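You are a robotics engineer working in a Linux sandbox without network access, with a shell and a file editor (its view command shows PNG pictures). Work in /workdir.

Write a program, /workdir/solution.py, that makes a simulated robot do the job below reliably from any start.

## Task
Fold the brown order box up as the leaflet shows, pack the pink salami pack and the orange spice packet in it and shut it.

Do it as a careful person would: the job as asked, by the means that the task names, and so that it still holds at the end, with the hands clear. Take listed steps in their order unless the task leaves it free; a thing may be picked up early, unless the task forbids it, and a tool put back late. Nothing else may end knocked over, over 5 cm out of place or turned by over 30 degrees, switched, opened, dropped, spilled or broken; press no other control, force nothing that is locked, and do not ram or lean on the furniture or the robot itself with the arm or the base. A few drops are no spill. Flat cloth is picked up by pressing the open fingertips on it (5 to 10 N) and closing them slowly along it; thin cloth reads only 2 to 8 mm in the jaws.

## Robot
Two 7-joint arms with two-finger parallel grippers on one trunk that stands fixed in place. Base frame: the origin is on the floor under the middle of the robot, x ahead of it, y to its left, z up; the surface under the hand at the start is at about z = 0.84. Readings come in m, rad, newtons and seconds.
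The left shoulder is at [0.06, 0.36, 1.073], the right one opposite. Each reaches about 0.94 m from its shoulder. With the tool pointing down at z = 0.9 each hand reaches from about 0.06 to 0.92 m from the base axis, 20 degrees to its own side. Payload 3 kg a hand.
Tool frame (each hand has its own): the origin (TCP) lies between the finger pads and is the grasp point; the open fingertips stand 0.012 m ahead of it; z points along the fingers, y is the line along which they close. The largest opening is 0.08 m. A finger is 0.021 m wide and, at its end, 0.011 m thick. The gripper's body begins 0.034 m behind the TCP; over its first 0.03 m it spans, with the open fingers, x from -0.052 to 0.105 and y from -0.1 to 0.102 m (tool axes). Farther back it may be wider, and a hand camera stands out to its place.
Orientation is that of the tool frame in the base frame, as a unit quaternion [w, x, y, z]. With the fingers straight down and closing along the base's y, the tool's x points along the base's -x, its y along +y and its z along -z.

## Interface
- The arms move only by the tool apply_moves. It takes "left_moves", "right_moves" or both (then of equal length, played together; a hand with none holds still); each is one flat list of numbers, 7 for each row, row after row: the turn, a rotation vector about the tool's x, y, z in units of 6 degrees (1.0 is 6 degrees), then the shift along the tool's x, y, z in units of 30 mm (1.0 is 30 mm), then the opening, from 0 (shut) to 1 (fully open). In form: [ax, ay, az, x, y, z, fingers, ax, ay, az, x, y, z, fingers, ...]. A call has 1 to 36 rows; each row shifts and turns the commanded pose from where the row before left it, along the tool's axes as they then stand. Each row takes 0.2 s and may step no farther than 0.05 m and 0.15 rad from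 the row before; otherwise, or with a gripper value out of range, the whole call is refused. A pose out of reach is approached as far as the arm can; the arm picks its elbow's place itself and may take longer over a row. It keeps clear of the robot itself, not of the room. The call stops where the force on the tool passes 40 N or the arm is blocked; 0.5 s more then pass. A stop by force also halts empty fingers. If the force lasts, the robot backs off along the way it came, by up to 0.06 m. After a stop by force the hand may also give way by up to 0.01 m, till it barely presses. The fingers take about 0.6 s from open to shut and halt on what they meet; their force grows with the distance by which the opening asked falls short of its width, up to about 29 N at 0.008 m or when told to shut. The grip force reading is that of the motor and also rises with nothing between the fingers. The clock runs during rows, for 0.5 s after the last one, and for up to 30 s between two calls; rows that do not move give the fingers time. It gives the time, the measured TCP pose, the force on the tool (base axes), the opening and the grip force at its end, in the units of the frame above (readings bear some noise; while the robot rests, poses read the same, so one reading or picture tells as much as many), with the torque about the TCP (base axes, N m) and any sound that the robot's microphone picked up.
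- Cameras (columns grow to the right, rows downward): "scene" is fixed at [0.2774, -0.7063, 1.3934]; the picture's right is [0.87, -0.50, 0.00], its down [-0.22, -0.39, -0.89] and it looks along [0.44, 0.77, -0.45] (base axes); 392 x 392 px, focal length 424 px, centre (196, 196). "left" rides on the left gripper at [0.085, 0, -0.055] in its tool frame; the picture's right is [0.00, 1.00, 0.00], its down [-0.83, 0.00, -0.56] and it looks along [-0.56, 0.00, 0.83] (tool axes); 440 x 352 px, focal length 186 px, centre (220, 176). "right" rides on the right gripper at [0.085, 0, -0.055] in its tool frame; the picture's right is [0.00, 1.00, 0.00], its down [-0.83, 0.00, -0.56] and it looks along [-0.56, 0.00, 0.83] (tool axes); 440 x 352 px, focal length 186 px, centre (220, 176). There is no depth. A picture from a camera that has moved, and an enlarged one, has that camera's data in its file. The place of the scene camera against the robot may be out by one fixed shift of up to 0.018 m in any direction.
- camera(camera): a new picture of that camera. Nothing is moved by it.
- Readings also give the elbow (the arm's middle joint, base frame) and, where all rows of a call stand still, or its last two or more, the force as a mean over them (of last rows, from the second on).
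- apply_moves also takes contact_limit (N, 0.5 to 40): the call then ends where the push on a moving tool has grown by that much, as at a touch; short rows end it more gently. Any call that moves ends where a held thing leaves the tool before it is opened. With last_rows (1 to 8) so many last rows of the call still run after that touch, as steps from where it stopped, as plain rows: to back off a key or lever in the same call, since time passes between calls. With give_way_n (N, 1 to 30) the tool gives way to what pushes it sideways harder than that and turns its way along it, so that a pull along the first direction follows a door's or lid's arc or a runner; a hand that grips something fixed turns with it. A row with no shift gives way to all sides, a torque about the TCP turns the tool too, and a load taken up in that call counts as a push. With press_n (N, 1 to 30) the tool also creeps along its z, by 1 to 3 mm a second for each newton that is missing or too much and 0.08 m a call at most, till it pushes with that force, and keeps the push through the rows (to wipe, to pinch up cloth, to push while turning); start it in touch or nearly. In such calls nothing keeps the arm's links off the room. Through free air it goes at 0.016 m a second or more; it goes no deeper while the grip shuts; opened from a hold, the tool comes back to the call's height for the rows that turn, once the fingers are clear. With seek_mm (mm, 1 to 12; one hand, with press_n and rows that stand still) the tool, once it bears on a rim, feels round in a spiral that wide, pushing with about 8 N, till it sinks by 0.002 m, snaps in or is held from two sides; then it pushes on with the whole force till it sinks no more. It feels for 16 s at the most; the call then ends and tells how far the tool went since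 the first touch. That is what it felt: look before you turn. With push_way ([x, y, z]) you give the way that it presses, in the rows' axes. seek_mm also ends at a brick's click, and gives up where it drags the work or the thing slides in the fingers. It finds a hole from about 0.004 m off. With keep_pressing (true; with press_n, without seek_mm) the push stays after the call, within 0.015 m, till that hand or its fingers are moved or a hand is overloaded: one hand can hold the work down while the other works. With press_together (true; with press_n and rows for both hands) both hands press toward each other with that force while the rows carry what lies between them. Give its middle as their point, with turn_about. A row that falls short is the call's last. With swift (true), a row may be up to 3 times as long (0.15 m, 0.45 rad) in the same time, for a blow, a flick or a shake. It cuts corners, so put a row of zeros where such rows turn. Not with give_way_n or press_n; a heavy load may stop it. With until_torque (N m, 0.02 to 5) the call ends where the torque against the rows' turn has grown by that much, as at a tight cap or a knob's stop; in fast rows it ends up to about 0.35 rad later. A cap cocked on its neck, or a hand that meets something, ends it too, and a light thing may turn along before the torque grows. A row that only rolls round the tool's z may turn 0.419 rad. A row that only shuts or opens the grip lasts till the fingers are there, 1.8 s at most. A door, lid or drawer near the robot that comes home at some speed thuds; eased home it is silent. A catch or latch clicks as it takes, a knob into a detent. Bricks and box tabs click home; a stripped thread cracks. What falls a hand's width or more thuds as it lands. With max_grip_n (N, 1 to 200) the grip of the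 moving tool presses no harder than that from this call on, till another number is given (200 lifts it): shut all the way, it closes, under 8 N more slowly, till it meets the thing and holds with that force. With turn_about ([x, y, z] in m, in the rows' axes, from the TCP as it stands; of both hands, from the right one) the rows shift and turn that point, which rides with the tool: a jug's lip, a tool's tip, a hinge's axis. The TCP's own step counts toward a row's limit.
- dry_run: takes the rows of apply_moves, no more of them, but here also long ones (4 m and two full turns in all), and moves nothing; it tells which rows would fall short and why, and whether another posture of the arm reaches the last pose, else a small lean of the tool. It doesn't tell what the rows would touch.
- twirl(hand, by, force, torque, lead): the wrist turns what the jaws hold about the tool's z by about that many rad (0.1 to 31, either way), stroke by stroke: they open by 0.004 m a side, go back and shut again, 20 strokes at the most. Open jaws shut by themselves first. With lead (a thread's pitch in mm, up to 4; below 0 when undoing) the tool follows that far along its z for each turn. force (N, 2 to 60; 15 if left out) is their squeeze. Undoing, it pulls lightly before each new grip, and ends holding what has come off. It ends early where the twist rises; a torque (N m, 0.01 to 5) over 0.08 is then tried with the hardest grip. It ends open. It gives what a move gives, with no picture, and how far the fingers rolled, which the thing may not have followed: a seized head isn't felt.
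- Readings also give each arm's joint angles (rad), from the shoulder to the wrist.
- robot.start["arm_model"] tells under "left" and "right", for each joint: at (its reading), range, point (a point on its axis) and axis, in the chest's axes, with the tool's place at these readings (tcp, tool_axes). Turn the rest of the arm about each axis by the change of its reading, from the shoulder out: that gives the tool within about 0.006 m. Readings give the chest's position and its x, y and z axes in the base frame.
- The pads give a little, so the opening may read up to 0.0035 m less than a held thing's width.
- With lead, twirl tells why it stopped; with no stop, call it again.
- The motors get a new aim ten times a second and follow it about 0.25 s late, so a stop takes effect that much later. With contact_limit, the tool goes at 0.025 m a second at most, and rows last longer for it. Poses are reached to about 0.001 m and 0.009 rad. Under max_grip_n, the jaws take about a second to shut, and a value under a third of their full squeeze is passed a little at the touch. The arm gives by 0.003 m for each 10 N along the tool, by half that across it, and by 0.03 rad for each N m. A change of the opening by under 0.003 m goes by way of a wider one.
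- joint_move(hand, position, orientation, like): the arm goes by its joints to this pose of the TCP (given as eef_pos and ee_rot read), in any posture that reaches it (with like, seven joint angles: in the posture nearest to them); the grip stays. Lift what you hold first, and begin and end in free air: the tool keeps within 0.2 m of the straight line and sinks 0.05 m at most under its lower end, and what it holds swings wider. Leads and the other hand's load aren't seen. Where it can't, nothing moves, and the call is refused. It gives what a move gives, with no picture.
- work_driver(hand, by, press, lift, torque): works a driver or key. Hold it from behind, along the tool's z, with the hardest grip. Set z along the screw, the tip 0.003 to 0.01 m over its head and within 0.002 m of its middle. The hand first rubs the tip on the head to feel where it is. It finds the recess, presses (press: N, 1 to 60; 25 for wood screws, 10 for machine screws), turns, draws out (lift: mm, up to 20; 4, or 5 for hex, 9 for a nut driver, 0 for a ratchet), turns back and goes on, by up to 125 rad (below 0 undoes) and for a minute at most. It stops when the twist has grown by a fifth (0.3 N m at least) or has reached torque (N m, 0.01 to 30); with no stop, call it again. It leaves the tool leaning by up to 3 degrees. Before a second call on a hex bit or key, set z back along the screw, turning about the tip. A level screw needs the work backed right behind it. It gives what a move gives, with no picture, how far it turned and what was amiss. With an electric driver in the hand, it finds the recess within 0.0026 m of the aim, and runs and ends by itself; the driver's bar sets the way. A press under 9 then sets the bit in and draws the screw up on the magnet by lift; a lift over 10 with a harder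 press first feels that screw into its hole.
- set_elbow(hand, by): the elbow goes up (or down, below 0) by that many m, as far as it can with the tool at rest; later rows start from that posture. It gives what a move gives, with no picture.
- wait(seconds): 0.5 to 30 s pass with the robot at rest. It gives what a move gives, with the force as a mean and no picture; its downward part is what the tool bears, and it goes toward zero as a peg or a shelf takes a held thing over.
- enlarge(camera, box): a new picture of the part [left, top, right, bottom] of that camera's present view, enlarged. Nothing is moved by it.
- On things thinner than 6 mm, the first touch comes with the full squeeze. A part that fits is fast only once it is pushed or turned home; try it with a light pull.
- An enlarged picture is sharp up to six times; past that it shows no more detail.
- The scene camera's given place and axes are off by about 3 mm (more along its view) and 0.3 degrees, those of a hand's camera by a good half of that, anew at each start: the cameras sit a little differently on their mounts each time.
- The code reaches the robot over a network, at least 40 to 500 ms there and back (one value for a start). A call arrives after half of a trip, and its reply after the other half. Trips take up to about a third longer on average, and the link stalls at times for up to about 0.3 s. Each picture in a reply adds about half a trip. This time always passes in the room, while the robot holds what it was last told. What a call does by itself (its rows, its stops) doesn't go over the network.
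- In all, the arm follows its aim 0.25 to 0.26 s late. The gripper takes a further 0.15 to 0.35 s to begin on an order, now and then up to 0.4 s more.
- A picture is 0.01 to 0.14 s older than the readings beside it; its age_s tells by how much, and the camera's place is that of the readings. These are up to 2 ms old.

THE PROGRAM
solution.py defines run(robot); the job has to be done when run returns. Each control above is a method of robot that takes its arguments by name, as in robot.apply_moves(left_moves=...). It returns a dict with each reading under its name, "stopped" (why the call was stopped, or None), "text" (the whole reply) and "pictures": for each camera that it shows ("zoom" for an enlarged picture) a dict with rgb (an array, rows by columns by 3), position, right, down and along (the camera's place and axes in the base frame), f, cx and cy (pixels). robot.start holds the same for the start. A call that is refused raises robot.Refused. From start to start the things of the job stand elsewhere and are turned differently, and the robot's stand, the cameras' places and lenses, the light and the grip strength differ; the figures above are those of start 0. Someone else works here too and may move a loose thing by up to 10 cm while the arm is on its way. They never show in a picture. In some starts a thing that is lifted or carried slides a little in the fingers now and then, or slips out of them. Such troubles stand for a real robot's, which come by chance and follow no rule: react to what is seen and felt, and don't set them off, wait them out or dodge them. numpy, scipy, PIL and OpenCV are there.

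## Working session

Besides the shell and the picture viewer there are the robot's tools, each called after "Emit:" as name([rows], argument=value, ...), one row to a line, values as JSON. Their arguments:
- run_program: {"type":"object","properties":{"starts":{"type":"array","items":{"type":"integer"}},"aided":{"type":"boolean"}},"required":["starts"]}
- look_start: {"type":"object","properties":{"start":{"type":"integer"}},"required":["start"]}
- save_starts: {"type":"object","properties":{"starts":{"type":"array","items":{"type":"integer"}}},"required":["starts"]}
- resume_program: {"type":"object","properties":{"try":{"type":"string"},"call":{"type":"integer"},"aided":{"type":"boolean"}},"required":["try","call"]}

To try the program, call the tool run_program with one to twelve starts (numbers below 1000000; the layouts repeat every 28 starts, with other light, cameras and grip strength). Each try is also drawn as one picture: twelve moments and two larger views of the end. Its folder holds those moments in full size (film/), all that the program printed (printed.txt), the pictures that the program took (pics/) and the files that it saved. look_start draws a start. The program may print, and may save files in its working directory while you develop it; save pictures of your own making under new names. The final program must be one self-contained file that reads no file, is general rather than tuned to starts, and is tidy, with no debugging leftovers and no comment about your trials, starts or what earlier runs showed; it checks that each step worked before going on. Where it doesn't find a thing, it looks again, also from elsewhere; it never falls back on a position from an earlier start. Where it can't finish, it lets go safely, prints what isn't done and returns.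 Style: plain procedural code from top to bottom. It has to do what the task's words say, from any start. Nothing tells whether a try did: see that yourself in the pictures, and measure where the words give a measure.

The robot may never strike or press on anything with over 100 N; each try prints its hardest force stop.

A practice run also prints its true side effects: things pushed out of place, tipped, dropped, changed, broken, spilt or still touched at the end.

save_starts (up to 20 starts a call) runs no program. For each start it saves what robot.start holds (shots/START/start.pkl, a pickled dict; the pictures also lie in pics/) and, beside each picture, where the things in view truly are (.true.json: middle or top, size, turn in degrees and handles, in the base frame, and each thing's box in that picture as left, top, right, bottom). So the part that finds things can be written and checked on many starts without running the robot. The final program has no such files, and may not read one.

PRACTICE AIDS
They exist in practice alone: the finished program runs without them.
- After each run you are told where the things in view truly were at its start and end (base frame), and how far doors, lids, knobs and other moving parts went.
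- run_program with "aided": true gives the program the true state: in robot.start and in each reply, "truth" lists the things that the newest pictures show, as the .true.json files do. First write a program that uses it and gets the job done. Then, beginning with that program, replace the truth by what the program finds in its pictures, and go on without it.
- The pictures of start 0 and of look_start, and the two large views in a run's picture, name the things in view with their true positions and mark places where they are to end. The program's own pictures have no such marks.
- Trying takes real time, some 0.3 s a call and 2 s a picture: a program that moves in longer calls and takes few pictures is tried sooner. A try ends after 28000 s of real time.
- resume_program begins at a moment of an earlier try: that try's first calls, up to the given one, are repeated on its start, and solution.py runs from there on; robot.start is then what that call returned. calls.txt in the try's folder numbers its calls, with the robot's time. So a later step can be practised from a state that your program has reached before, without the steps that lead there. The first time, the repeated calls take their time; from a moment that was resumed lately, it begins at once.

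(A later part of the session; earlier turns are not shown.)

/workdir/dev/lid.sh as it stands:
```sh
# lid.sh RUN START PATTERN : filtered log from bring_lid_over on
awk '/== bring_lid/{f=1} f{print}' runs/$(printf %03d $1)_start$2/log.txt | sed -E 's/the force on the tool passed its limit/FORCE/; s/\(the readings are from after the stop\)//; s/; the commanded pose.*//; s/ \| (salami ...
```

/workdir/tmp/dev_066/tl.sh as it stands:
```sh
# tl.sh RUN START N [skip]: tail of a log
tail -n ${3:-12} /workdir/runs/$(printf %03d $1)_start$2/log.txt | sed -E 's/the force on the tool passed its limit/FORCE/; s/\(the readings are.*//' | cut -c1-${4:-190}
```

```bash
cd /workdir; for s in 10 17 9 5 26; do echo "## $s"; awk '/== build_right/{f=1} f{print}' runs/066_start$s/log.txt | sed -n 2,21p | sed -E 's/\|.*box/ box/' | cut -c1-200; done; sed -n 285,296p runs/066_start10/calls.txt | cut -c1-200
```

```text
## 10
 280 hold_front_wall:951 L -79,-51,80.1 F1,-0,0 w31.8   box -2,-0,0
 282 hold_front_wall:952 L -56,-49,42.5 F-0,-0,0 w31.8   box -2,-0,0
 284 pinch:508 L -56,-49,42.6 F-0,0,0 w2.6   box -2,1,0
 286 hold_front_wall:954 L -56,-47,43.7 F-0,-0,-0 w2.6   box -3,1,0 tilt 1
 288 bear_down:499 L -57,-47,42.7 F-0,-1,11 w2.6   box -3,1,0
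 290 go_near:536 R 175,20,348.0 F0,-0,1 w79.8   box -3,1,0
 FIT13 r 615,130,-90.6 FW=88 BW=67 L=7 TF=-2 LFE=-13 RFE=-14 cov0.92 mis0.19 0.9s || err 0.6,-0.8,0.4 L+3
 294 fold_back_ear:979 R 177,99,68.8 F-0,-1,-1 w79.8   box -1,-1,-0
 296 fold_back_ear:980 R 162,111,35.1 F0,-0,-0 w79.8   box -1,-1,-0
 298 fold_back_ear:981 R 155,38,45.8 F0,0,1 w79.8   box -2,-0,1
 300 fold_back_ear:983 R 90,43,35.4 F-0,-0,-0 w63.5   box -2,0,1
 302 fold_back_ear:984 R 126,22,34.7 F-0,1,-0 w63.5   box -2,0,1
 304 fold_back_ear:985 R 148,7,92.8 F0,-0,-0 w63.4   box -2,0,-0
 306 fold_front_ear:993 R 133,-71,34.6 F-1,0,-0 w47.8   box -2,0,-0
 308 fold_front_ear:994 R 85,-30,35.4 F5,-5,2 w46.2   box -18,12,14
 310 fold_front_ear:995 R 123,-27,35.3 F-1,-4,-0 w47.6   box -12,9,13
 312 fold_front_ear:996 R 161,-23,67.5 F1,0,-0 w47.6   box -1,0,1
 314 go_near:536 R 175,21,352.9 F1,1,-0 w79.5   box -1,-1,-0
 FIT14 r 616,128,-90.6 FW=88 BW=61 L=4 LFE=-13 RFE=86 RBE=80 cov0.92 mis0.19 1.4s || err 0.4,-2.1,0.4 RFE+73 RBE+3
 318 lift_side:1007 R 238,-25,60.1 F-1,-0,1 w3.3   box -2,-0,-0
## 17
 234 hold_front_wall:951 L -80,-52,80.7 F0,-1,-1 w32.3   box -1,1,0
 236 hold_front_wall:952 L -55,-50,42.0 F0,0,0 w32.3   box -1,1,0
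 238 pinch:508 L -56,-50,42.1 F0,0,-0 w2.9   box -1,-0,0
 240 hold_front_wall:954 L -56,-48,42.4 F-1,-0,-0 w2.9   box -1,-0,0
 242 bear_down:499 L -56,-48,42.4 F1,-2,11 w2.9   box -1,-0,0
 244 go_near:536 R 177,20,348.0 F0,1,-0 w79.7   box -1,1,0
 FIT10 r 613,196,-90.8 FW=88 BW=68 L=5 LFE=-15 RFE=-16 cov0.92 mis0.15 1.0s || err -0.2,0.1,0.2 
 248 fold_back_ear:979 R 184,99,70.9 F-0,-1,1 w79.7   box -0,0,-0
 250 fold_back_ear:980 R 171,113,35.5 F0,1,-0 w79.7   box -0,0,-0
 252 fold_back_ear:981 R 166,38,45.8 F3,-0,0 w79.8   box -0,1,-0
 254 fold_back_ear:983 R 97,44,35.3 F1,-1,-0 w64.2   box -1,1,1
 256 fold_back_ear:984 R 135,22,36.3 F0,-0,0 w64.6   box -0,0,-0
 258 fold_back_ear:985 R 154,8,93.4 F0,-1,-0 w64.6   box -0,0,-0
 260 fold_front_ear:993 R 143,-70,35.3 F0,1,-1 w48.2   box -0,0,-0
 262 fold_front_ear:994 R 93,-27,35.8 F-0,1,1 w48.3   box -0,-0,-0
 264 fold_front_ear:995 R 133,-25,35.8 F-1,0,-1 w48.4   box -0,0,-0
 266 fold_front_ear:996 R 170,-22,69.1 F-0,0,-1 w48.4   box -0,0,-0
 268 go_near:536 R 176,21,348.7 F-1,1,0 w79.9   box -0,0,-0
 FIT11 r 614,195,-90.9 FW=88 BW=58 L=5 LFE=-15 RFE=92 RBE=80 cov0.93 mis0.14 1.5s || err 0.5,-1.4,0.1 RFE+5
 272 lift_side:1007 R 238,-25,60.1 F0,1,0 w3.9   box -1,-1,-0
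## 9
 234 hold_front_wall:951 L -80,-56,78.0 F-0,-0,-1 w32.0   box -1,-0,-0
 236 hold_front_wall:952 L -55,-51,41.5 F0,1,1 w32.0   box -1,-0,-0
 238 pinch:508 L -55,-51,41.4 F-0,0,-0 w2.6   box -1,-0,-0
 240 hold_front_wall:954 L -54,-49,42.2 F1,0,-0 w2.6   box 0,-1,-0
 242 bear_down:499 L -54,-48,41.8 F2,-1,12 w2.6   box 0,-0,-0
 244 go_near:536 R 177,20,348.8 F-0,0,1 w79.5   box 0,-0,-0
 FIT10 r 579,225,-90.6 FW=88 BW=63 L=5 LFE=-10 RFE=-13 cov0.92 mis0.19 1.1s || err 0.7,-0.2,0.4 
 248 fold_back_ear:979 R 182,102,69.0 F1,-0,0 w79.5   box -1,-1,-0
 250 fold_back_ear:980 R 168,115,34.2 F-1,-1,-0 w79.5   box -1,-1,-0
 252 fold_back_ear:981 R 162,39,47.0 F1,0,-1 w79.4   box -1,-0,-0 tilt 1
 254 fold_back_ear:983 R 95,46,36.6 F0,-0,1 w64.5   box -1,0,1
 256 fold_back_ear:984 R 132,25,36.0 F-1,-1,-0 w64.6   box -1,-0,-0
 258 fold_back_ear:985 R 151,11,93.1 F0,-1,0 w64.6   box -1,-0,-0
 260 fold_front_ear:993 R 139,-71,37.2 F-0,0,-0 w48.6   box -1,-0,-0
 262 fold_front_ear:994 R 90,-29,36.7 F1,1,-1 w48.5   box -1,-0,-0
 264 fold_front_ear:995 R 130,-26,36.6 F-0,-0,-0 w48.5   box -1,-0,-0
 266 fold_front_ear:996 R 167,-22,70.6 F-0,-0,-0 w48.3   box -1,0,-0
 268 go_near:536 R 177,19,348.4 F-0,-0,-0 w79.9   box -1,0,-0
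 FIT11 r 580,225,-90.6 FW=87 BW=53 L=4 LFE=-10 RFE=83 RBE=80 cov0.92 mis0.19 1.2s || err 0.8,-1.5,0.4 
 272 lift_side:1007 R 237,-24,60.3 F0,0,0 w4.4   box -1,-1,-0
## 5
 262 hold_front_wall:951 L -82,-57,77.1 F0,-0,0 w32.1   box -0,-0,-0
 264 hold_front_wall:952 L -56,-51,40.9 F0,-1,-0 w32.1   box -0,-0,-0
 266 pinch:508 L -56,-51,40.9 F-0,-0,0 w2.6   box -0,-1,-0
 268 hold_front_wall:954 L -56,-49,41.9 F-0,-0,-0 w2.6   box -1,-1,-0 tilt 1
 270 bear_down:499 L -56,-48,41.2 F1,-2,12 w2.6   box -1,-1,-0
 272 go_near:536 R 177,21,348.9 F-0,-0,-0 w79.7   box -1,-1,-0
 FIT12 r 583,182,-91.7 FW=88 BW=65 L=4 LFE=-7 RFE=-10 cov0.91 mis0.19 1.5s || err 1.0,0.5,0.3 LFE+4
 276 fold_back_ear:979 R 183,104,68.5 F-0,-0,-0 w79.7   box 0,-1,-0
 278 fold_back_ear:980 R 170,116,34.1 F-0,0,1 w79.7   box 0,-1,-0
 280 fold_back_ear:981 R 164,39,45.6 F2,0,2 w79.5   box -1,1,1
 282 fold_back_ear:983 R 97,47,34.6 F0,-0,-1 w64.0   box -1,1,1
 284 fold_back_ear:984 R 133,25,35.5 F0,0,1 w64.1   box -0,-0,-0
 286 fold_back_ear:985 R 153,11,92.8 F-0,0,-0 w64.5   box -0,-0,-0
 288 fold_front_ear:993 R 140,-69,36.5 F0,-0,-0 w48.7   box -0,-0,-0
 290 fold_front_ear:994 R 91,-26,36.0 F0,1,1 w48.2   box 0,-0,-0
 292 fold_front_ear:995 R 131,-24,35.6 F0,0,-0 w48.2   box 0,-0,-0
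 294 fold_front_ear:996 R 169,-20,68.7 F1,-0,-0 w48.4   box 0,-0,-0
 296 go_near:536 R 176,19,348.5 F0,1,-1 w79.8   box 0,-0,-0
 FIT13 r 585,182,-92.0 FW=87 BW=56 TF=3 LFE=-7 RFE=86 RBE=80 cov0.92 mis0.18 1.5s || err 1.8,0.1,0.0 L-3 LFE+4 RBE+9
 300 lift_side:1007 R 236,-25,61.4 F0,-1,1 w4.1   box 0,-2,-0
## 26
 255 hold_front_wall:951 L -80,-51,78.7 F0,0,1 w31.9   box -1,-0,-0
 257 hold_front_wall:952 L -57,-48,42.9 F1,-1,-0 w31.9   box -1,-0,-0
 259 pinch:508 L -57,-48,42.9 F0,-0,0 w2.6   box -1,0,-0
 261 hold_front_wall:954 L -56,-47,43.0 F-0,-0,-0 w2.6   box -0,1,-0
 263 bear_down:499 L -57,-47,42.7 F1,-2,12 w2.6   box -0,1,-0
 265 go_near:536 R 176,20,348.8 F0,-0,0 w79.6   box -0,1,-0
 FIT11 r 580,263,-90.6 FW=88 BW=67 L=8 TF=-1 LFE=-6 RFE=-14 cov0.92 mis0.14 1.3s || err 0.9,1.2,0.4 BW-3 L+4 LFE+9
 269 fold_back_ear:979 R 183,102,70.7 F-0,-1,0 w79.6   box 1,-1,-0
 271 fold_back_ear:980 R 170,114,36.3 F-1,-0,0 w79.6   box 1,-1,-0
 273 fold_back_ear:981 R 165,36,47.2 F2,-0,-0 w79.3   box 0,-0,1 tilt 1
 275 fold_back_ear:983 R 96,42,37.8 F1,-1,-0 w64.3   box -0,0,1
 277 fold_back_ear:984 R 136,20,36.1 F0,-0,0 w64.6   box -0,-0,1
 279 fold_back_ear:985 R 156,8,94.5 F-0,-0,0 w64.6   box 0,-0,-0
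 281 fold_front_ear:993 R 141,-68,37.3 F0,-1,0 w48.4   box 0,-0,-0
 283 fold_front_ear:994 R 92,-30,36.1 F-0,1,0 w48.4   box -0,-0,1
 285 fold_front_ear:995 R 133,-26,36.9 F0,-0,0 w48.4   box 0,-0,1
 287 fold_front_ear:996 R 171,-24,71.9 F-0,0,-1 w48.4   box 0,-0,1
 289 go_near:536 R 175,25,347.2 F-1,0,-0 w79.8   box 0,-0,1
 FIT12 r 580,263,-90.4 FW=87 BW=59 L=7 LFE=-6 RFE=85 RBE=80 cov0.92 mis0.15 2.3s || err 0.9,0.0,-0.4 L+3 LFE+9 RFE-6 RBE-3
 293 lift_side:1007 R 237,-25,59.2 F0,0,0 w3.5   box 0,-1,0
285 430.0 s camera
286 431.3 s apply_moves
287 431.7 s camera
288 434.4 s apply_moves
289 434.8 s camera
290 436.1 s apply_moves
291 436.5 s camera
292 437.1 s camera
293 437.7 s camera
294 441.4 s apply_moves
295 441.8 s camera
296 443.5 s apply_moves
```

```bash
cd /workdir; sed -E 's/the force on the tool passed its limit/FORCE/; s/\(the readings are.*//; s/ cov[0-9.]+ mis/ m/' runs/066_start25/log.txt | cut -c1-190 | head -150
```

```text
== survey call 0 t=0 real 0s
 4 go_near:536 R -685,-444,290.3 F-1,0,1 w80.0  |  | box -1,-1,0
 6 go_near:536 L -51,85,315.3 F0,-1,1 w80.0  |  | box -1,-1,0
 FIT1 l 740,233,34.6  m0.15 0.1s || err 1.0,1.5,-0.4 
 10 feel_counter_top:607 L -32,0,14.1 F0,-1,1 w3.4  |  | box -2,-1,0
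 12 feel_counter_top:608 L -32,0,2.9 F-1,1,3 w3.4  |  | box -1,-1,0
 14 feel_counter_top:608 L -32,0,2.9 F-2,2,6 w3.4  |  | box -2,-1,0
 16 feel_counter_top:610 L -33,-1,100.4 F0,-0,-0 w3.4  |  | box -1,-1,0
 18 feel_counter_edge:618 L -309,44,15.1 F0,1,1 w3.4  |  | box -1,-1,0
 20 feel_counter_edge:619 L -309,43,-10.9 F-0,-0,-0 w3.4  |  | box -1,-1,0
 22 feel_counter_edge:620 L -278,29,-10.0 F-1,2,-1 w3.4  |  | box -1,-1,0
 24 feel_counter_edge:621 L -278,29,-10.0 F-4,3,1 w3.3  |  | box -1,-1,0
 26 feel_counter_edge:623 L -298,38,188.5 F-0,0,-1 w3.7  |  | box -1,-1,0
 28 go_near:536 L -90,414,289.7 F0,-1,0 w79.6  |  | box -2,-1,0
 30 feel_counter_edge:618 R -484,-124,16.1 F-0,-1,0 w3.5  |  | box -2,-0,0
 32 feel_counter_edge:619 R -483,-125,-9.1 F0,0,0 w3.5  |  | box -2,-0,0
 34 feel_counter_edge:620 R -433,-193,-8.4 F-1,1,0 w3.6  |  | box -2,-1,0
 36 feel_counter_edge:621 R -433,-193,-8.4 F-4,3,3 w3.4  |  | box -2,-1,0
 38 feel_counter_edge:623 R -448,-175,193.7 F-1,0,0 w3.7  |  | box -2,-0,0
 40 go_near:536 R -316,-297,271.5 F-0,-0,-0 w79.8  |  | box -2,-1,0
 43 go_near:536 R -682,-441,286.1 F-0,-0,0 w79.8  |  | box -2,-1,0
  scene {'height': 839.9, 'bearing': -0.4, 'salami pack': [658.9, -190.1], 'spice packet': [603.8, -250.1], 'edge': 502.3, 'tray': [632.7, -216.0], 'leaflet': [799.8, 93.2]} mount [0.0, 0.0,
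== lay_blank_ready call 44 t=48.4 real 60s
 45 go_near:536 L -53,87,316.7 F1,0,-1 w79.6  |  | box -1,-1,0
 FIT2 l 740,233,34.7  m0.16 0.2s || err 0.6,1.5,-0.3 
 49 push_blank:756 L -65,-133,6.3 F1,0,-0 w3.5  |  | box -1,-1,0
 51 push_blank:757 L -65,-135,3.6 F1,-0,1 w3.5  |  | box -1,-1,0
 53 push_blank:757 L -65,-135,1.4 F0,1,0 w3.5  |  | box -1,-1,0
 55 push_blank:758 L -113,9,41.9 F-0,0,-0 w3.5  |  | box -4,66,-16
 57 go_near:536 L -63,61,316.2 F-0,0,-0 w79.8  |  | box 11,-32,9
 FIT3 l 700,287,19.4  m0.13 0.5s || err 0.9,2.1,0.4 
 61 push_blank:756 L -160,-70,6.9 F0,0,0 w4.0  |  | box -1,-2,-0
 63 push_blank:757 L -160,-70,3.1 F1,0,0 w4.0  |  | box -1,-2,-0
 65 push_blank:757 L -160,-70,1.4 F-1,-0,-0 w4.0  |  | box -1,-2,-0
 67 push_blank:758 L -181,95,40.5 F0,-0,-0 w4.0  |  | box -5,52,-22
 69 go_near:536 L -62,33,314.5 F-0,1,1 w80.0  |  | box 11,-3,12
 FIT4 l 679,336,-3.1  m0.10 0.2s || err 1.0,2.0,-0.1 
 73 push_blank:756 L 42,276,10.2 F0,1,1 w3.8  |  | box -1,-2,0
 75 push_blank:757 L 39,275,2.9 F-1,-1,-0 w3.8  |  | box -1,-2,0
 77 push_blank:757 L 39,276,0.4 F0,-0,-0 w3.8  |  | box -1,-2,0
 79 push_blank:758 L 82,168,39.1 F1,-0,-0 w3.8  |  | box -18,-93,-11
 81 go_near:536 L -59,33,314.5 F0,1,-1 w79.7  |  | box 6,-4,3
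 FIT5 l 657,246,-14.3  m0.14 0.1s || err 0.6,1.7,-0.3 
 85 push_blank:756 L -197,-68,7.3 F-1,-0,0 w2.9  |  | box -0,-2,0
 87 push_blank:757 L -198,-67,2.6 F0,-0,0 w2.9  |  | box -0,-2,0
 89 push_blank:757 L -197,-68,1.6 F0,0,0 w2.9  |  | box -0,-2,0
 91 push_blank:758 L -217,-4,41.8 F1,-1,-0 w2.9  |  | box -2,14,-9
 93 go_near:536 L -56,23,315.4 F1,-0,-1 w80.0  |  | box 8,-1,4
 FIT6 l 660,262,-22.8  m0.14 0.2s || err 0.8,2.3,0.2 
 97 push_blank:756 L 115,206,5.4 F-1,0,1 w3.6  |  | box 0,-2,-0
 99 push_blank:757 L 117,203,2.7 F-1,0,1 w3.6  |  | box 0,-2,-0
 101 push_blank:757 L 117,204,1.8 F1,-1,-1 w3.6  |  | box 0,-2,-0
 103 push_blank:758 L 103,27,39.1 F0,-0,0 w3.6  |  | box -93,-96,-26
 105 go_near:536 L -36,2,317.2 F1,-1,0 w80.1  |  | box -1,-3,2
 FIT7 l 537,212,-49.1  m0.15 0.1s || err 0.3,2.6,-0.1 
 109 push_blank:756 L -241,24,9.2 F-0,-0,1 w3.8  |  | box 2,-2,0
 111 push_blank:757 L -242,24,4.4 F0,-1,0 w3.8  |  | box 2,-2,0
 113 push_blank:757 L -243,24,2.4 F0,-0,-0 w3.8  |  | box 2,-2,0
 115 push_blank:757 L -243,24,1.6 F-0,1,-1 w3.8  |  | box 2,-2,0
 117 push_blank:758 L -210,12,40.3 F1,-0,-1 w3.8  |  | box 2,-2,0
 119 go_near:536 L -45,4,313.1 F-0,0,0 w79.7  |  | box -30,-1,-3
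 FIT8 l 538,212,-49.1  m0.15 0.1s || err 0.8,2.2,-0.1 
 123 push_blank:756 L -243,24,6.1 F1,1,0 w3.2  |  | box 1,-2,0
 125 push_blank:757 L -242,24,2.5 F1,-0,0 w3.2  |  | box 1,-2,0
 127 push_blank:757 L -243,24,1.4 F0,-0,-0 w3.2  |  | box 1,-2,0
 129 push_blank:758 L -210,13,40.9 F-1,-1,0 w3.2  |  | box 1,-2,0
 131 go_near:536 L -42,1,314.8 F0,-0,-0 w79.7  |  | box -30,-1,-3
 FIT9 l 537,212,-49.1  m0.15 0.2s || err 0.5,2.3,-0.1 
 135 push_blank:756 L -243,23,7.3 F-1,-1,-0 w4.5  |  | box 1,-2,0
 137 push_blank:757 L -241,25,2.1 F-0,0,-0 w4.5  |  | box 1,-2,0
 139 push_blank:757 L -242,24,2.1 F-0,-0,1 w4.5  |  | box 1,-2,0
 141 push_blank:757 L -243,24,1.2 F-0,-0,-1 w4.5  |  | box 1,-2,0
 143 push_blank:758 L -209,12,40.6 F-0,1,-0 w4.5  |  | box 1,-2,0
 145 go_near:536 L -40,7,312.3 F0,0,1 w80.0  |  | box -30,-1,-3
 FIT10 l 537,212,-49.1  m0.15 0.3s || err 0.5,2.3,-0.1 
 149 push_blank:756 L -243,27,6.1 F1,-1,-0 w3.7  |  | box 1,-2,0
 151 push_blank:757 L -242,23,2.8 F0,0,0 w3.7  |  | box 1,-2,0
 153 push_blank:757 L -243,24,1.8 F1,0,0 w3.7  |  | box 1,-2,0
 155 push_blank:758 L -210,12,39.7 F-0,-1,0 w3.7  |  | box 1,-2,0
 157 go_near:536 L -43,4,316.3 F-0,1,-1 w79.7  |  | box -30,-1,-3
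 FIT11 l 537,212,-49.1  m0.15 0.2s || err 0.1,2.5,-0.1 
 161 push_blank:756 L -242,23,5.0 F1,0,0 w3.5  |  | box 2,-2,0
 163 push_blank:757 L -243,24,2.8 F0,0,-1 w3.5  |  | box 2,-2,0
 165 push_blank:757 L -243,25,2.9 F0,-1,-0 w3.5  |  | box 2,-2,0
 167 push_blank:757 L -242,23,1.8 F0,-0,-1 w3.5  |  | box 2,-2,0
 169 push_blank:758 L -212,13,40.0 F1,-1,-0 w3.5  |  | box 2,-2,0
 171 go_near:536 L -42,4,316.9 F-0,0,0 w79.8  |  | box -30,-1,-3
 FIT12 l 537,212,-49.1  m0.15 0.1s || err 0.5,2.2,-0.1 
 175 push_blank:756 L -243,23,9.0 F-0,-0,1 w3.5  |  | box 1,-2,0
 177 push_blank:757 L -242,24,3.4 F0,0,0 w3.5  |  | box 1,-2,0
 179 push_blank:757 L -242,24,1.5 F-1,-0,1 w3.5  |  | box 1,-2,0
 181 push_blank:758 L -209,12,39.2 F0,1,0 w3.5  |  | box 1,-2,0
 183 go_near:536 L -42,6,315.3 F1,0,1 w79.3  |  | box -30,-1,-3
 FIT13 l 537,212,-49.1  m0.15 0.1s || err 0.3,2.2,-0.1 
 187 push_blank:756 L -243,26,5.8 F1,0,0 w4.8  |  | box 1,-2,0
 189 push_blank:757 L -242,24,3.4 F-0,1,-0 w4.8  |  | box 2,-2,0
 191 push_blank:757 L -243,24,1.9 F1,-1,-0 w4.8  |  | box 2,-2,0
 193 push_blank:758 L -210,12,42.0 F1,-0,0 w4.8  |  | box 2,-2,0
 195 go_near:536 L -43,3,313.1 F0,0,-1 w80.3  |  | box -30,-1,-3
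 197 swing_to:475 L -45,5,315.8 F1,-0,0 w80.3  |  | box -30,-1,-3
 FIT14 l 537,212,-49.1  m0.15 0.2s || err 0.5,2.6,-0.1 
 201 push_blank:756 L -242,23,6.7 F-0,0,-1 w3.6  |  | box 2,-2,0
 203 push_blank:757 L -242,24,2.6 F0,-0,-0 w3.6  |  | box 2,-2,0
 205 push_blank:757 L -243,25,1.5 F0,-0,-0 w3.6  |  | box 2,-2,0
 207 push_blank:758 L -209,13,39.7 F0,0,0 w3.6  | LOW=-1 | box 2,-2,0
 209 go_near:536 L -44,5,316.7 F-0,-0,0 w79.7  | LOW=-1 | box -30,-1,-3
 FIT15 l 538,212,-49.1  m0.15 0.1s || err 0.6,2.3,-0.1 
 213 push_blank:756 L -242,23,8.3 F-0,-1,-0 w3.4  | LOW=-1 | box 1,-2,0
 215 push_blank:757 L -242,24,3.1 F0,0,1 w3.4  | LOW=-1 | box 1,-2,0
 217 push_blank:757 L -243,24,1.8 F1,-0,0 w3.4  | LOW=-1 | box 1,-2,0
 219 push_blank:758 L -211,13,38.7 F0,1,0 w3.4  | LOW=-1 | box 1,-2,0
 221 go_near:536 L -42,7,315.9 F0,-1,0 w79.6  | LOW=-1 | box -30,-1,-3
 FIT16 l 537,212,-49.1  m0.15 0.2s || err 0.3,2.8,-0.1 
 225 push_blank:756 L -242,26,5.8 F0,0,0 w2.9  | LOW=-1 | box 2,-2,0
 227 push_blank:757 L -242,24,3.6 F-1,0,-0 w2.9  | LOW=-1 | box 2,-2,0
 229 push_blank:757 L -242,24,1.8 F-0,-0,-0 w2.9  | LOW=-1 | box 2,-2,0
 231 push_blank:758 L -209,12,39.8 F-1,1,-1 w2.9  | LOW=-1 | box 2,-2,0
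 233 go_near:536 L -44,2,316.1 F-0,0,-0 w80.1  | LOW=-1 | box -29,-1,-3
 FIT17 l 538,212,-49.0  m0.15 0.2s || err 0.6,2.5,-0.0 
 237 push_blank:756 L -245,22,9.5 F0,-0,1 w3.8  | LOW=-1 | box 2,-2,0
 239 push_blank:757 L -241,24,2.6 F0,-0,-0 w3.8  | LOW=-1 | box 2,-2,0
 241 push_blank:757 L -242,24,1.5 F1,0,0 w3.8  | LOW=-1 | box 2,-2,0
 243 push_blank:758 L -210,13,39.7 F0,0,-0 w3.8  | LOW=-1 | box 2,-2,0
 245 go_near:536 L -43,5,317.3 F-0,-0,1 w80.0  | LOW=-1 | box -30,-1,-3
 FIT18 l 538,212,-49.0  m0.15 0.2s || err 0.6,2.1,-0.0 
 249 push_blank:756 L -242,23,6.7 F-0,1,-0 w3.5  | LOW=-1 | box 1,-2,0
 251 push_blank:757 L -242,24,3.5 F-0,-1,-0 w3.5  | LOW=-1 | box 1,-2,0
 253 push_blank:757 L -242,24,2.0 F-0,-0,0 w3.5  | LOW=-1 | box 1,-2,0
 255 push_blank:757 L -242,24,1.9 F-0,-1,-1 w3.5  | LOW=-1 | box 1,-2,0
 257 push_blank:758 L -211,13,39.2 F-1,1,0 w3.5  | LOW=-1 | box 1,-2,0
 259 go_near:536 L -44,4,312.9 F1,-0,0 w79.7  | LOW=-1 | box -30,-1,-3
 FIT19 l 538,212,-49.0  m0.15 0.2s || err 0.5,2.4,-0.0 
 263 push_blank:756 L -241,24,6.9 F0,-0,0 w5.1  | LOW=-1 | box 1,-2,0
 265 push_blank:757 L -243,24,2.5 F-1,-0,1 w5.1  | LOW=-1 | box 1,-2,0
 267 push_blank:757 L -242,24,1.6 F-0,-0,-0 w5.1  | LOW=-1 | box 1,-2,0
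 269 push_blank:758 L -211,12,40.2 F0,0,-0 w5.1  | LOW=-1 | box 1,-2,0
 271 go_near:536 L -44,5,314.3 F-0,0,-0 w79.8  | LOW=-1 | box -30,-1,-3
 FIT20 l 537,211,-49.0  m0.15 0.1s || err 0.2,2.2,-0.0 
 275 push_blank:756 L -242,25,6.3 F0,1,-0 w4.3  | LOW=-1 | box 2,-2,0
 277 push_blank:757 L -243,23,3.1 F0,-0,-0 w4.3  | LOW=-1 | box 1,-2,0
 279 push_blank:757 L -243,24,2.3 F0,-0,0 w4.3  | LOW=-1 | box 1,-2,0
 281 push_blank:757 L -243,24,1.6 F1,-0,-0 w4.3  | LOW=-1 | box 1,-2,0
 283 push_blank:758 L -210,12,39.7 F1,1,-1 w4.3  | LOW=-1 | box 1,-2,0
 285 go_near:536 L -43,3,315.8 F-0,1,0 w80.0  | LOW=-1 | box -30,-1,-3
 FIT21 l 538,212,-49.0  m0.15 0.1s || err 0.3,2.6,-0.0 
 289 push_blank:756 L -244,25,7.3 F-1,0,0 w3.8  | LOW=-1 | box 2,-2,0
 291 push_blank:757 L -242,25,3.1 F0,-0,-0 w3.8  | LOW=-1 | box 2,-2,0
 293 push_blank:757 L -243,24,1.1 F-0,-0,0 w3.8  | LOW=-1 | box 2,-2,0
 295 push_blank:758 L -210,12,40.7 F0,0,0 w3.8  | LOW=-1 | box 2,-2,0
 297 go_near:536 L -42,2,313.4 F0,-0,0 w79.7  | LOW=-1 | box -30,-1,-3
```

View /workdir/runs/066_start25/film.png

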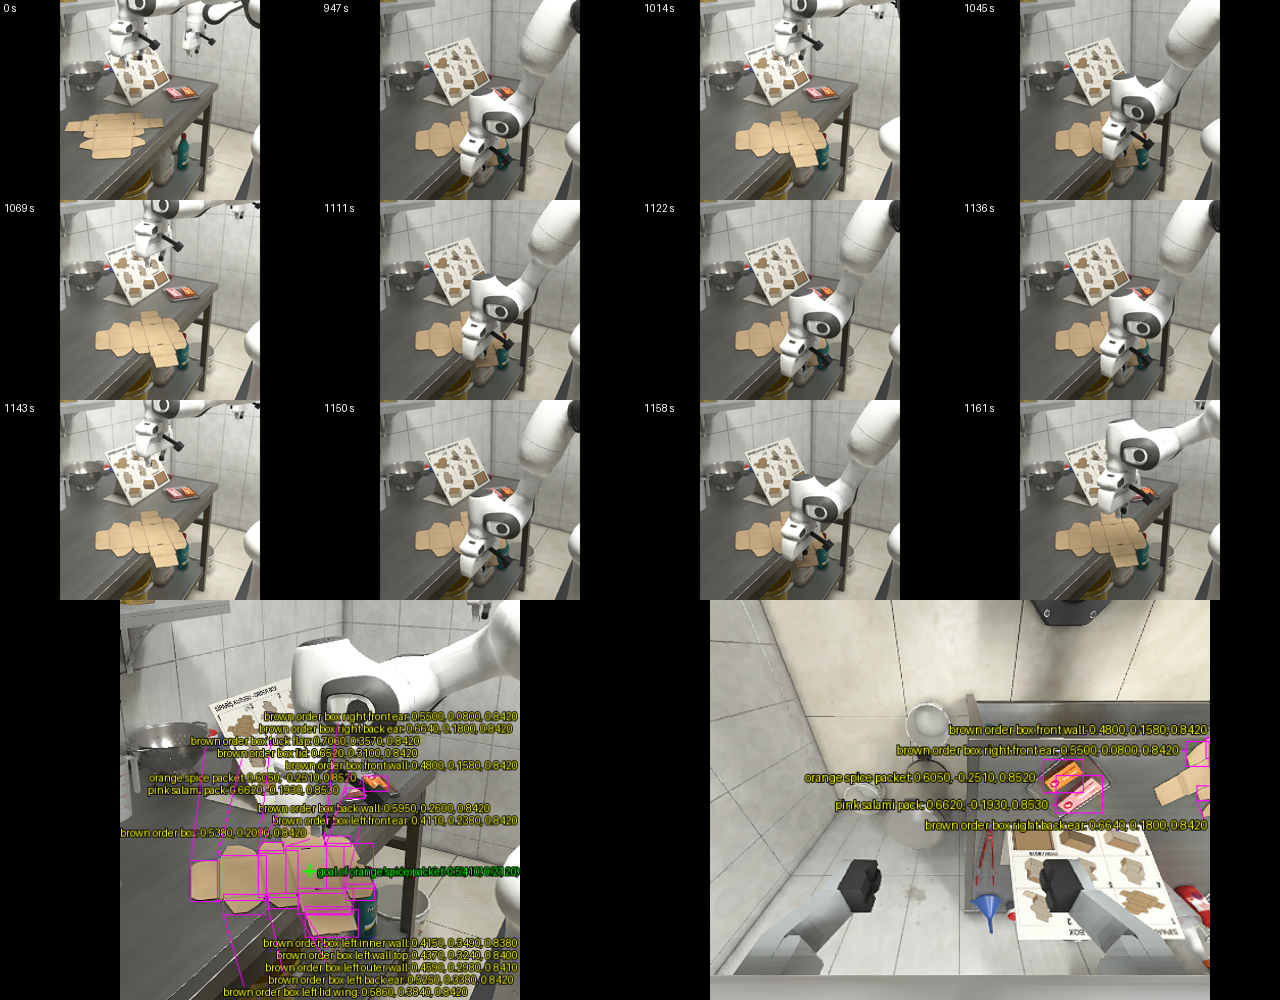

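```bash
cd /workdir; sed -E 's/the force on the tool passed its limit/FORCE/; s/\(the readings are.*//; s/ cov[0-9.]+ mis/ m/' runs/066_start1/log.txt | cut -c1-250 | head -70; cat dev/lay.py; python3 dev/lay.py 2>/dev/null | head -40
```

```text
== survey call 0 t=0 real 0s
 4 go_near:536 R 940,-768,287.7 F0,1,-1 w80.1  |  | box 3,-2,1
 6 go_near:536 L -46,9,315.7 F0,-0,0 w80.0  |  | box 3,-2,1
 FIT1 l 248,672,-40.9  m0.07 0.1s || err -3.0,-2.3,0.1 
 10 feel_counter_top:607 L -31,-3,17.4 F0,1,0 w4.7  |  | box 1,4,-0
 12 feel_counter_top:608 L -30,-3,2.8 F0,-0,2 w4.7  |  | box 1,4,-0
 14 feel_counter_top:608 L -30,-3,2.8 F1,-2,6 w4.7  |  | box 1,4,-0
 16 feel_counter_top:610 L -30,-4,99.7 F-0,0,0 w4.7  |  | box 1,4,-0
 18 feel_counter_edge:618 L 55,-112,104.9 F-1,-0,-0 w4.7  |  | box 1,4,-0 !! ["left OOR: row 5 (row 5: the arm would meet the robot's body; short by 0.03 m and 0.105 rad)"]
PRINT survey: the left hand cannot reach its place
 20 ease_off:504 R 921,-783,287.6 F0,-0,0 w80.1  |  | box 1,4,-0
 22 let_go:1437 R 921,-784,287.5 F-0,0,0 w80.1  |  | box 1,4,-0
 24 let_go:1441 R 919,-784,337.5 F0,1,-0 w80.1  |  | box 1,4,-0
 26 ease_off:504 L 55,-112,104.9 F-0,0,0 w4.7  |  | box 1,4,-0
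 28 let_go:1437 L 55,-112,104.9 F0,-0,0 w21.1  |  | box 1,4,-0
 30 let_go:1441 L -153,131,206.6 F0,0,0 w21.1  |  | box 1,4,-0
 34 go_near:536 R 546,-222,241.3 F1,1,0 w80.1  |  | box -2,1,-0
 36 swing_to:475 R 546,-223,239.6 F1,-1,-0 w80.1  |  | box -2,1,-0
 40 go_near:536 R 913,-790,290.6 F0,-0,0 w80.1  |  | box -2,1,-0
 42 go_near:536 L -50,10,317.0 F-0,1,-0 w80.2  |  | box -2,1,-0
 FIT2 l 248,671,-41.0  m0.07 0.4s || err -2.3,-2.6,-0.0 
 46 feel_counter_top:607 L -31,3,16.1 F1,-0,0 w4.1  |  | box 0,4,0
 48 feel_counter_top:608 L -32,3,3.0 F-0,-0,1 w4.1  |  | box 0,4,0
 50 feel_counter_top:608 L -31,3,3.0 F-0,-1,6 w4.1  |  | box 0,4,0
 52 feel_counter_top:610 L -31,3,102.2 F1,-0,-0 w4.1  |  | box 0,4,0
 54 feel_counter_edge:618 L 68,-123,105.7 F1,0,0 w4.1  |  | box 0,4,0 !! ['left OOR: row 5 (row 5: joint 2, 4 at its end (1 is at the shoulder); short by 0.012 m and 0.035 rad)']
PRINT survey: the left hand cannot reach its place
 56 ease_off:504 R 917,-784,290.5 F-0,-0,-0 w80.1  |  | box 0,4,0
 58 let_go:1437 R 917,-784,290.5 F0,-0,0 w80.1  |  | box 0,4,0
 60 let_go:1441 R 916,-785,341.3 F-0,0,-0 w80.1  |  | box 0,4,0
 62 ease_off:504 L 68,-123,105.8 F0,0,-0 w4.1  |  | box 0,4,0
 64 let_go:1437 L 68,-123,105.8 F0,0,0 w19.9  |  | box 0,4,0
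 66 let_go:1441 L -155,133,206.9 F-0,-0,-0 w19.9  |  | box 0,4,0
 70 go_near:536 R 551,-222,239.9 F0,-1,-0 w80.1  |  | box -2,1,-0
 74 go_near:536 R 915,-783,285.1 F0,-0,-1 w80.1  |  | box -2,1,-0
 76 go_near:536 L -49,7,314.9 F-0,1,1 w79.8  |  | box -2,1,-0
 78 swing_to:475 L -48,9,315.3 F0,0,1 w79.8  |  | box -2,1,-0
 FIT3 l 248,672,-41.0  m0.07 0.6s || err -2.5,-2.3,0.0 
 82 feel_counter_top:607 L -30,1,16.5 F-1,0,0 w3.1  |  | box 0,3,-0
 84 feel_counter_top:608 L -31,1,3.2 F0,-1,2 w3.1  |  | box 1,4,-0
 86 feel_counter_top:608 L -31,1,3.2 F-0,-2,6 w2.9  |  | box 0,4,-0
 88 feel_counter_top:610 L -31,1,102.2 F1,-0,0 w3.1  |  | box 1,4,-0
 90 feel_counter_edge:618 L 67,-123,107.6 F-1,-1,-1 w3.1  |  | box 1,4,-0 !! ['left OOR: row 5 (row 5: joint 2, 4 at its end (1 is at the shoulder); short by 0.013 m and 0.035 rad)']
PRINT survey: the left hand cannot reach its place
 92 ease_off:504 R 919,-779,285.1 F-0,-0,-0 w80.1  |  | box 1,4,-0
 94 let_go:1437 R 919,-779,285.1 F-0,0,-0 w80.1  |  | box 1,4,-0
 96 let_go:1441 R 918,-781,336.7 F1,0,-1 w80.1  |  | box 1,4,-0
 98 ease_off:504 L 68,-123,107.7 F-0,-0,-0 w3.1  |  | box 1,4,-0
 100 let_go:1437 L 68,-123,107.7 F0,-0,0 w19.0  |  | box 1,4,-0
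 102 let_go:1441 L -150,134,208.6 F0,-0,0 w19.0  |  | box 0,3,-0
  scene {'height': 840.0, 'bearing': 0.0, 'salami pack': [590.8, 231.8], 'spice packet': [645.1, 290.3]} mount [0.0, 0.0, 0.0, 0.0, 0.0, 0.0, 0.0, 0.0, 0.0, 0.0, 0.0, 0.0] blur 0.00
PRINT Not done: survey, lay blank ready, calibrate, raise back wall, fold front wall, build right side, open lid wide, build left side, prepare right wing, prepare left wing, prepare tuck, pack salami, pack spice, bring lid over, shut lid
== end call 103 t=138.3 real 168s
import json,glob,numpy as np
for i in range(28):
    T={}
    for f in glob.glob(f'../shots/{i}/pics/*.true.json'):
        for t in json.load(open(f))['things']: T[t['name']]=t
    g=lambda n:(np.array(T[n]['centre'][:2])*1000).round().astype(int).tolist()+[T[n].get('yaw')] if n in T else None
    print(i,'box',g('brown order box'),'tray',g('small steel tray'),'leaf',g('order box leaflet'),'sal',g('pink salami pack'),'sp',g('orange spice packet'), [n for n in T if not n.startswith(('brown','pink','orange','small steel','order box'))])
0 box None tray None leaf None sal None sp None []
1 box None tray None leaf None sal None sp None []
2 box None tray None leaf None sal None sp None []
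3 box None tray None leaf None sal None sp None []
4 box None tray None leaf None sal None sp None []
5 box None tray None leaf None sal None sp None []
6 box None tray None leaf None sal None sp None []
7 box None tray None leaf None sal None sp None []
8 box None tray None leaf None sal None sp None []
9 box None tray None leaf None sal None sp None []
10 box None tray None leaf None sal None sp None []
11 box None tray None leaf None sal None sp None []
12 box None tray None leaf None sal None sp None []
13 box None tray None leaf None sal None sp None []
14 box None tray None leaf None sal None sp None []
15 box None tray None leaf None sal None sp None []
16 box None tray None leaf None sal None sp None []
17 box None tray None leaf None sal None sp None []
18 box None tray None leaf None sal None sp None []
19 box None tray None leaf None sal None sp None []
20 box None tray None leaf None sal None sp None []
21 box None tray None leaf None sal None sp None []
22 box None tray None leaf None sal None sp None []
23 box None tray None leaf None sal None sp None []
24 box None tray None leaf None sal None sp None []
25 box None tray None leaf None sal None sp None []
26 box None tray None leaf None sal None sp None []
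27 box None tray None leaf None sal None sp None []
```

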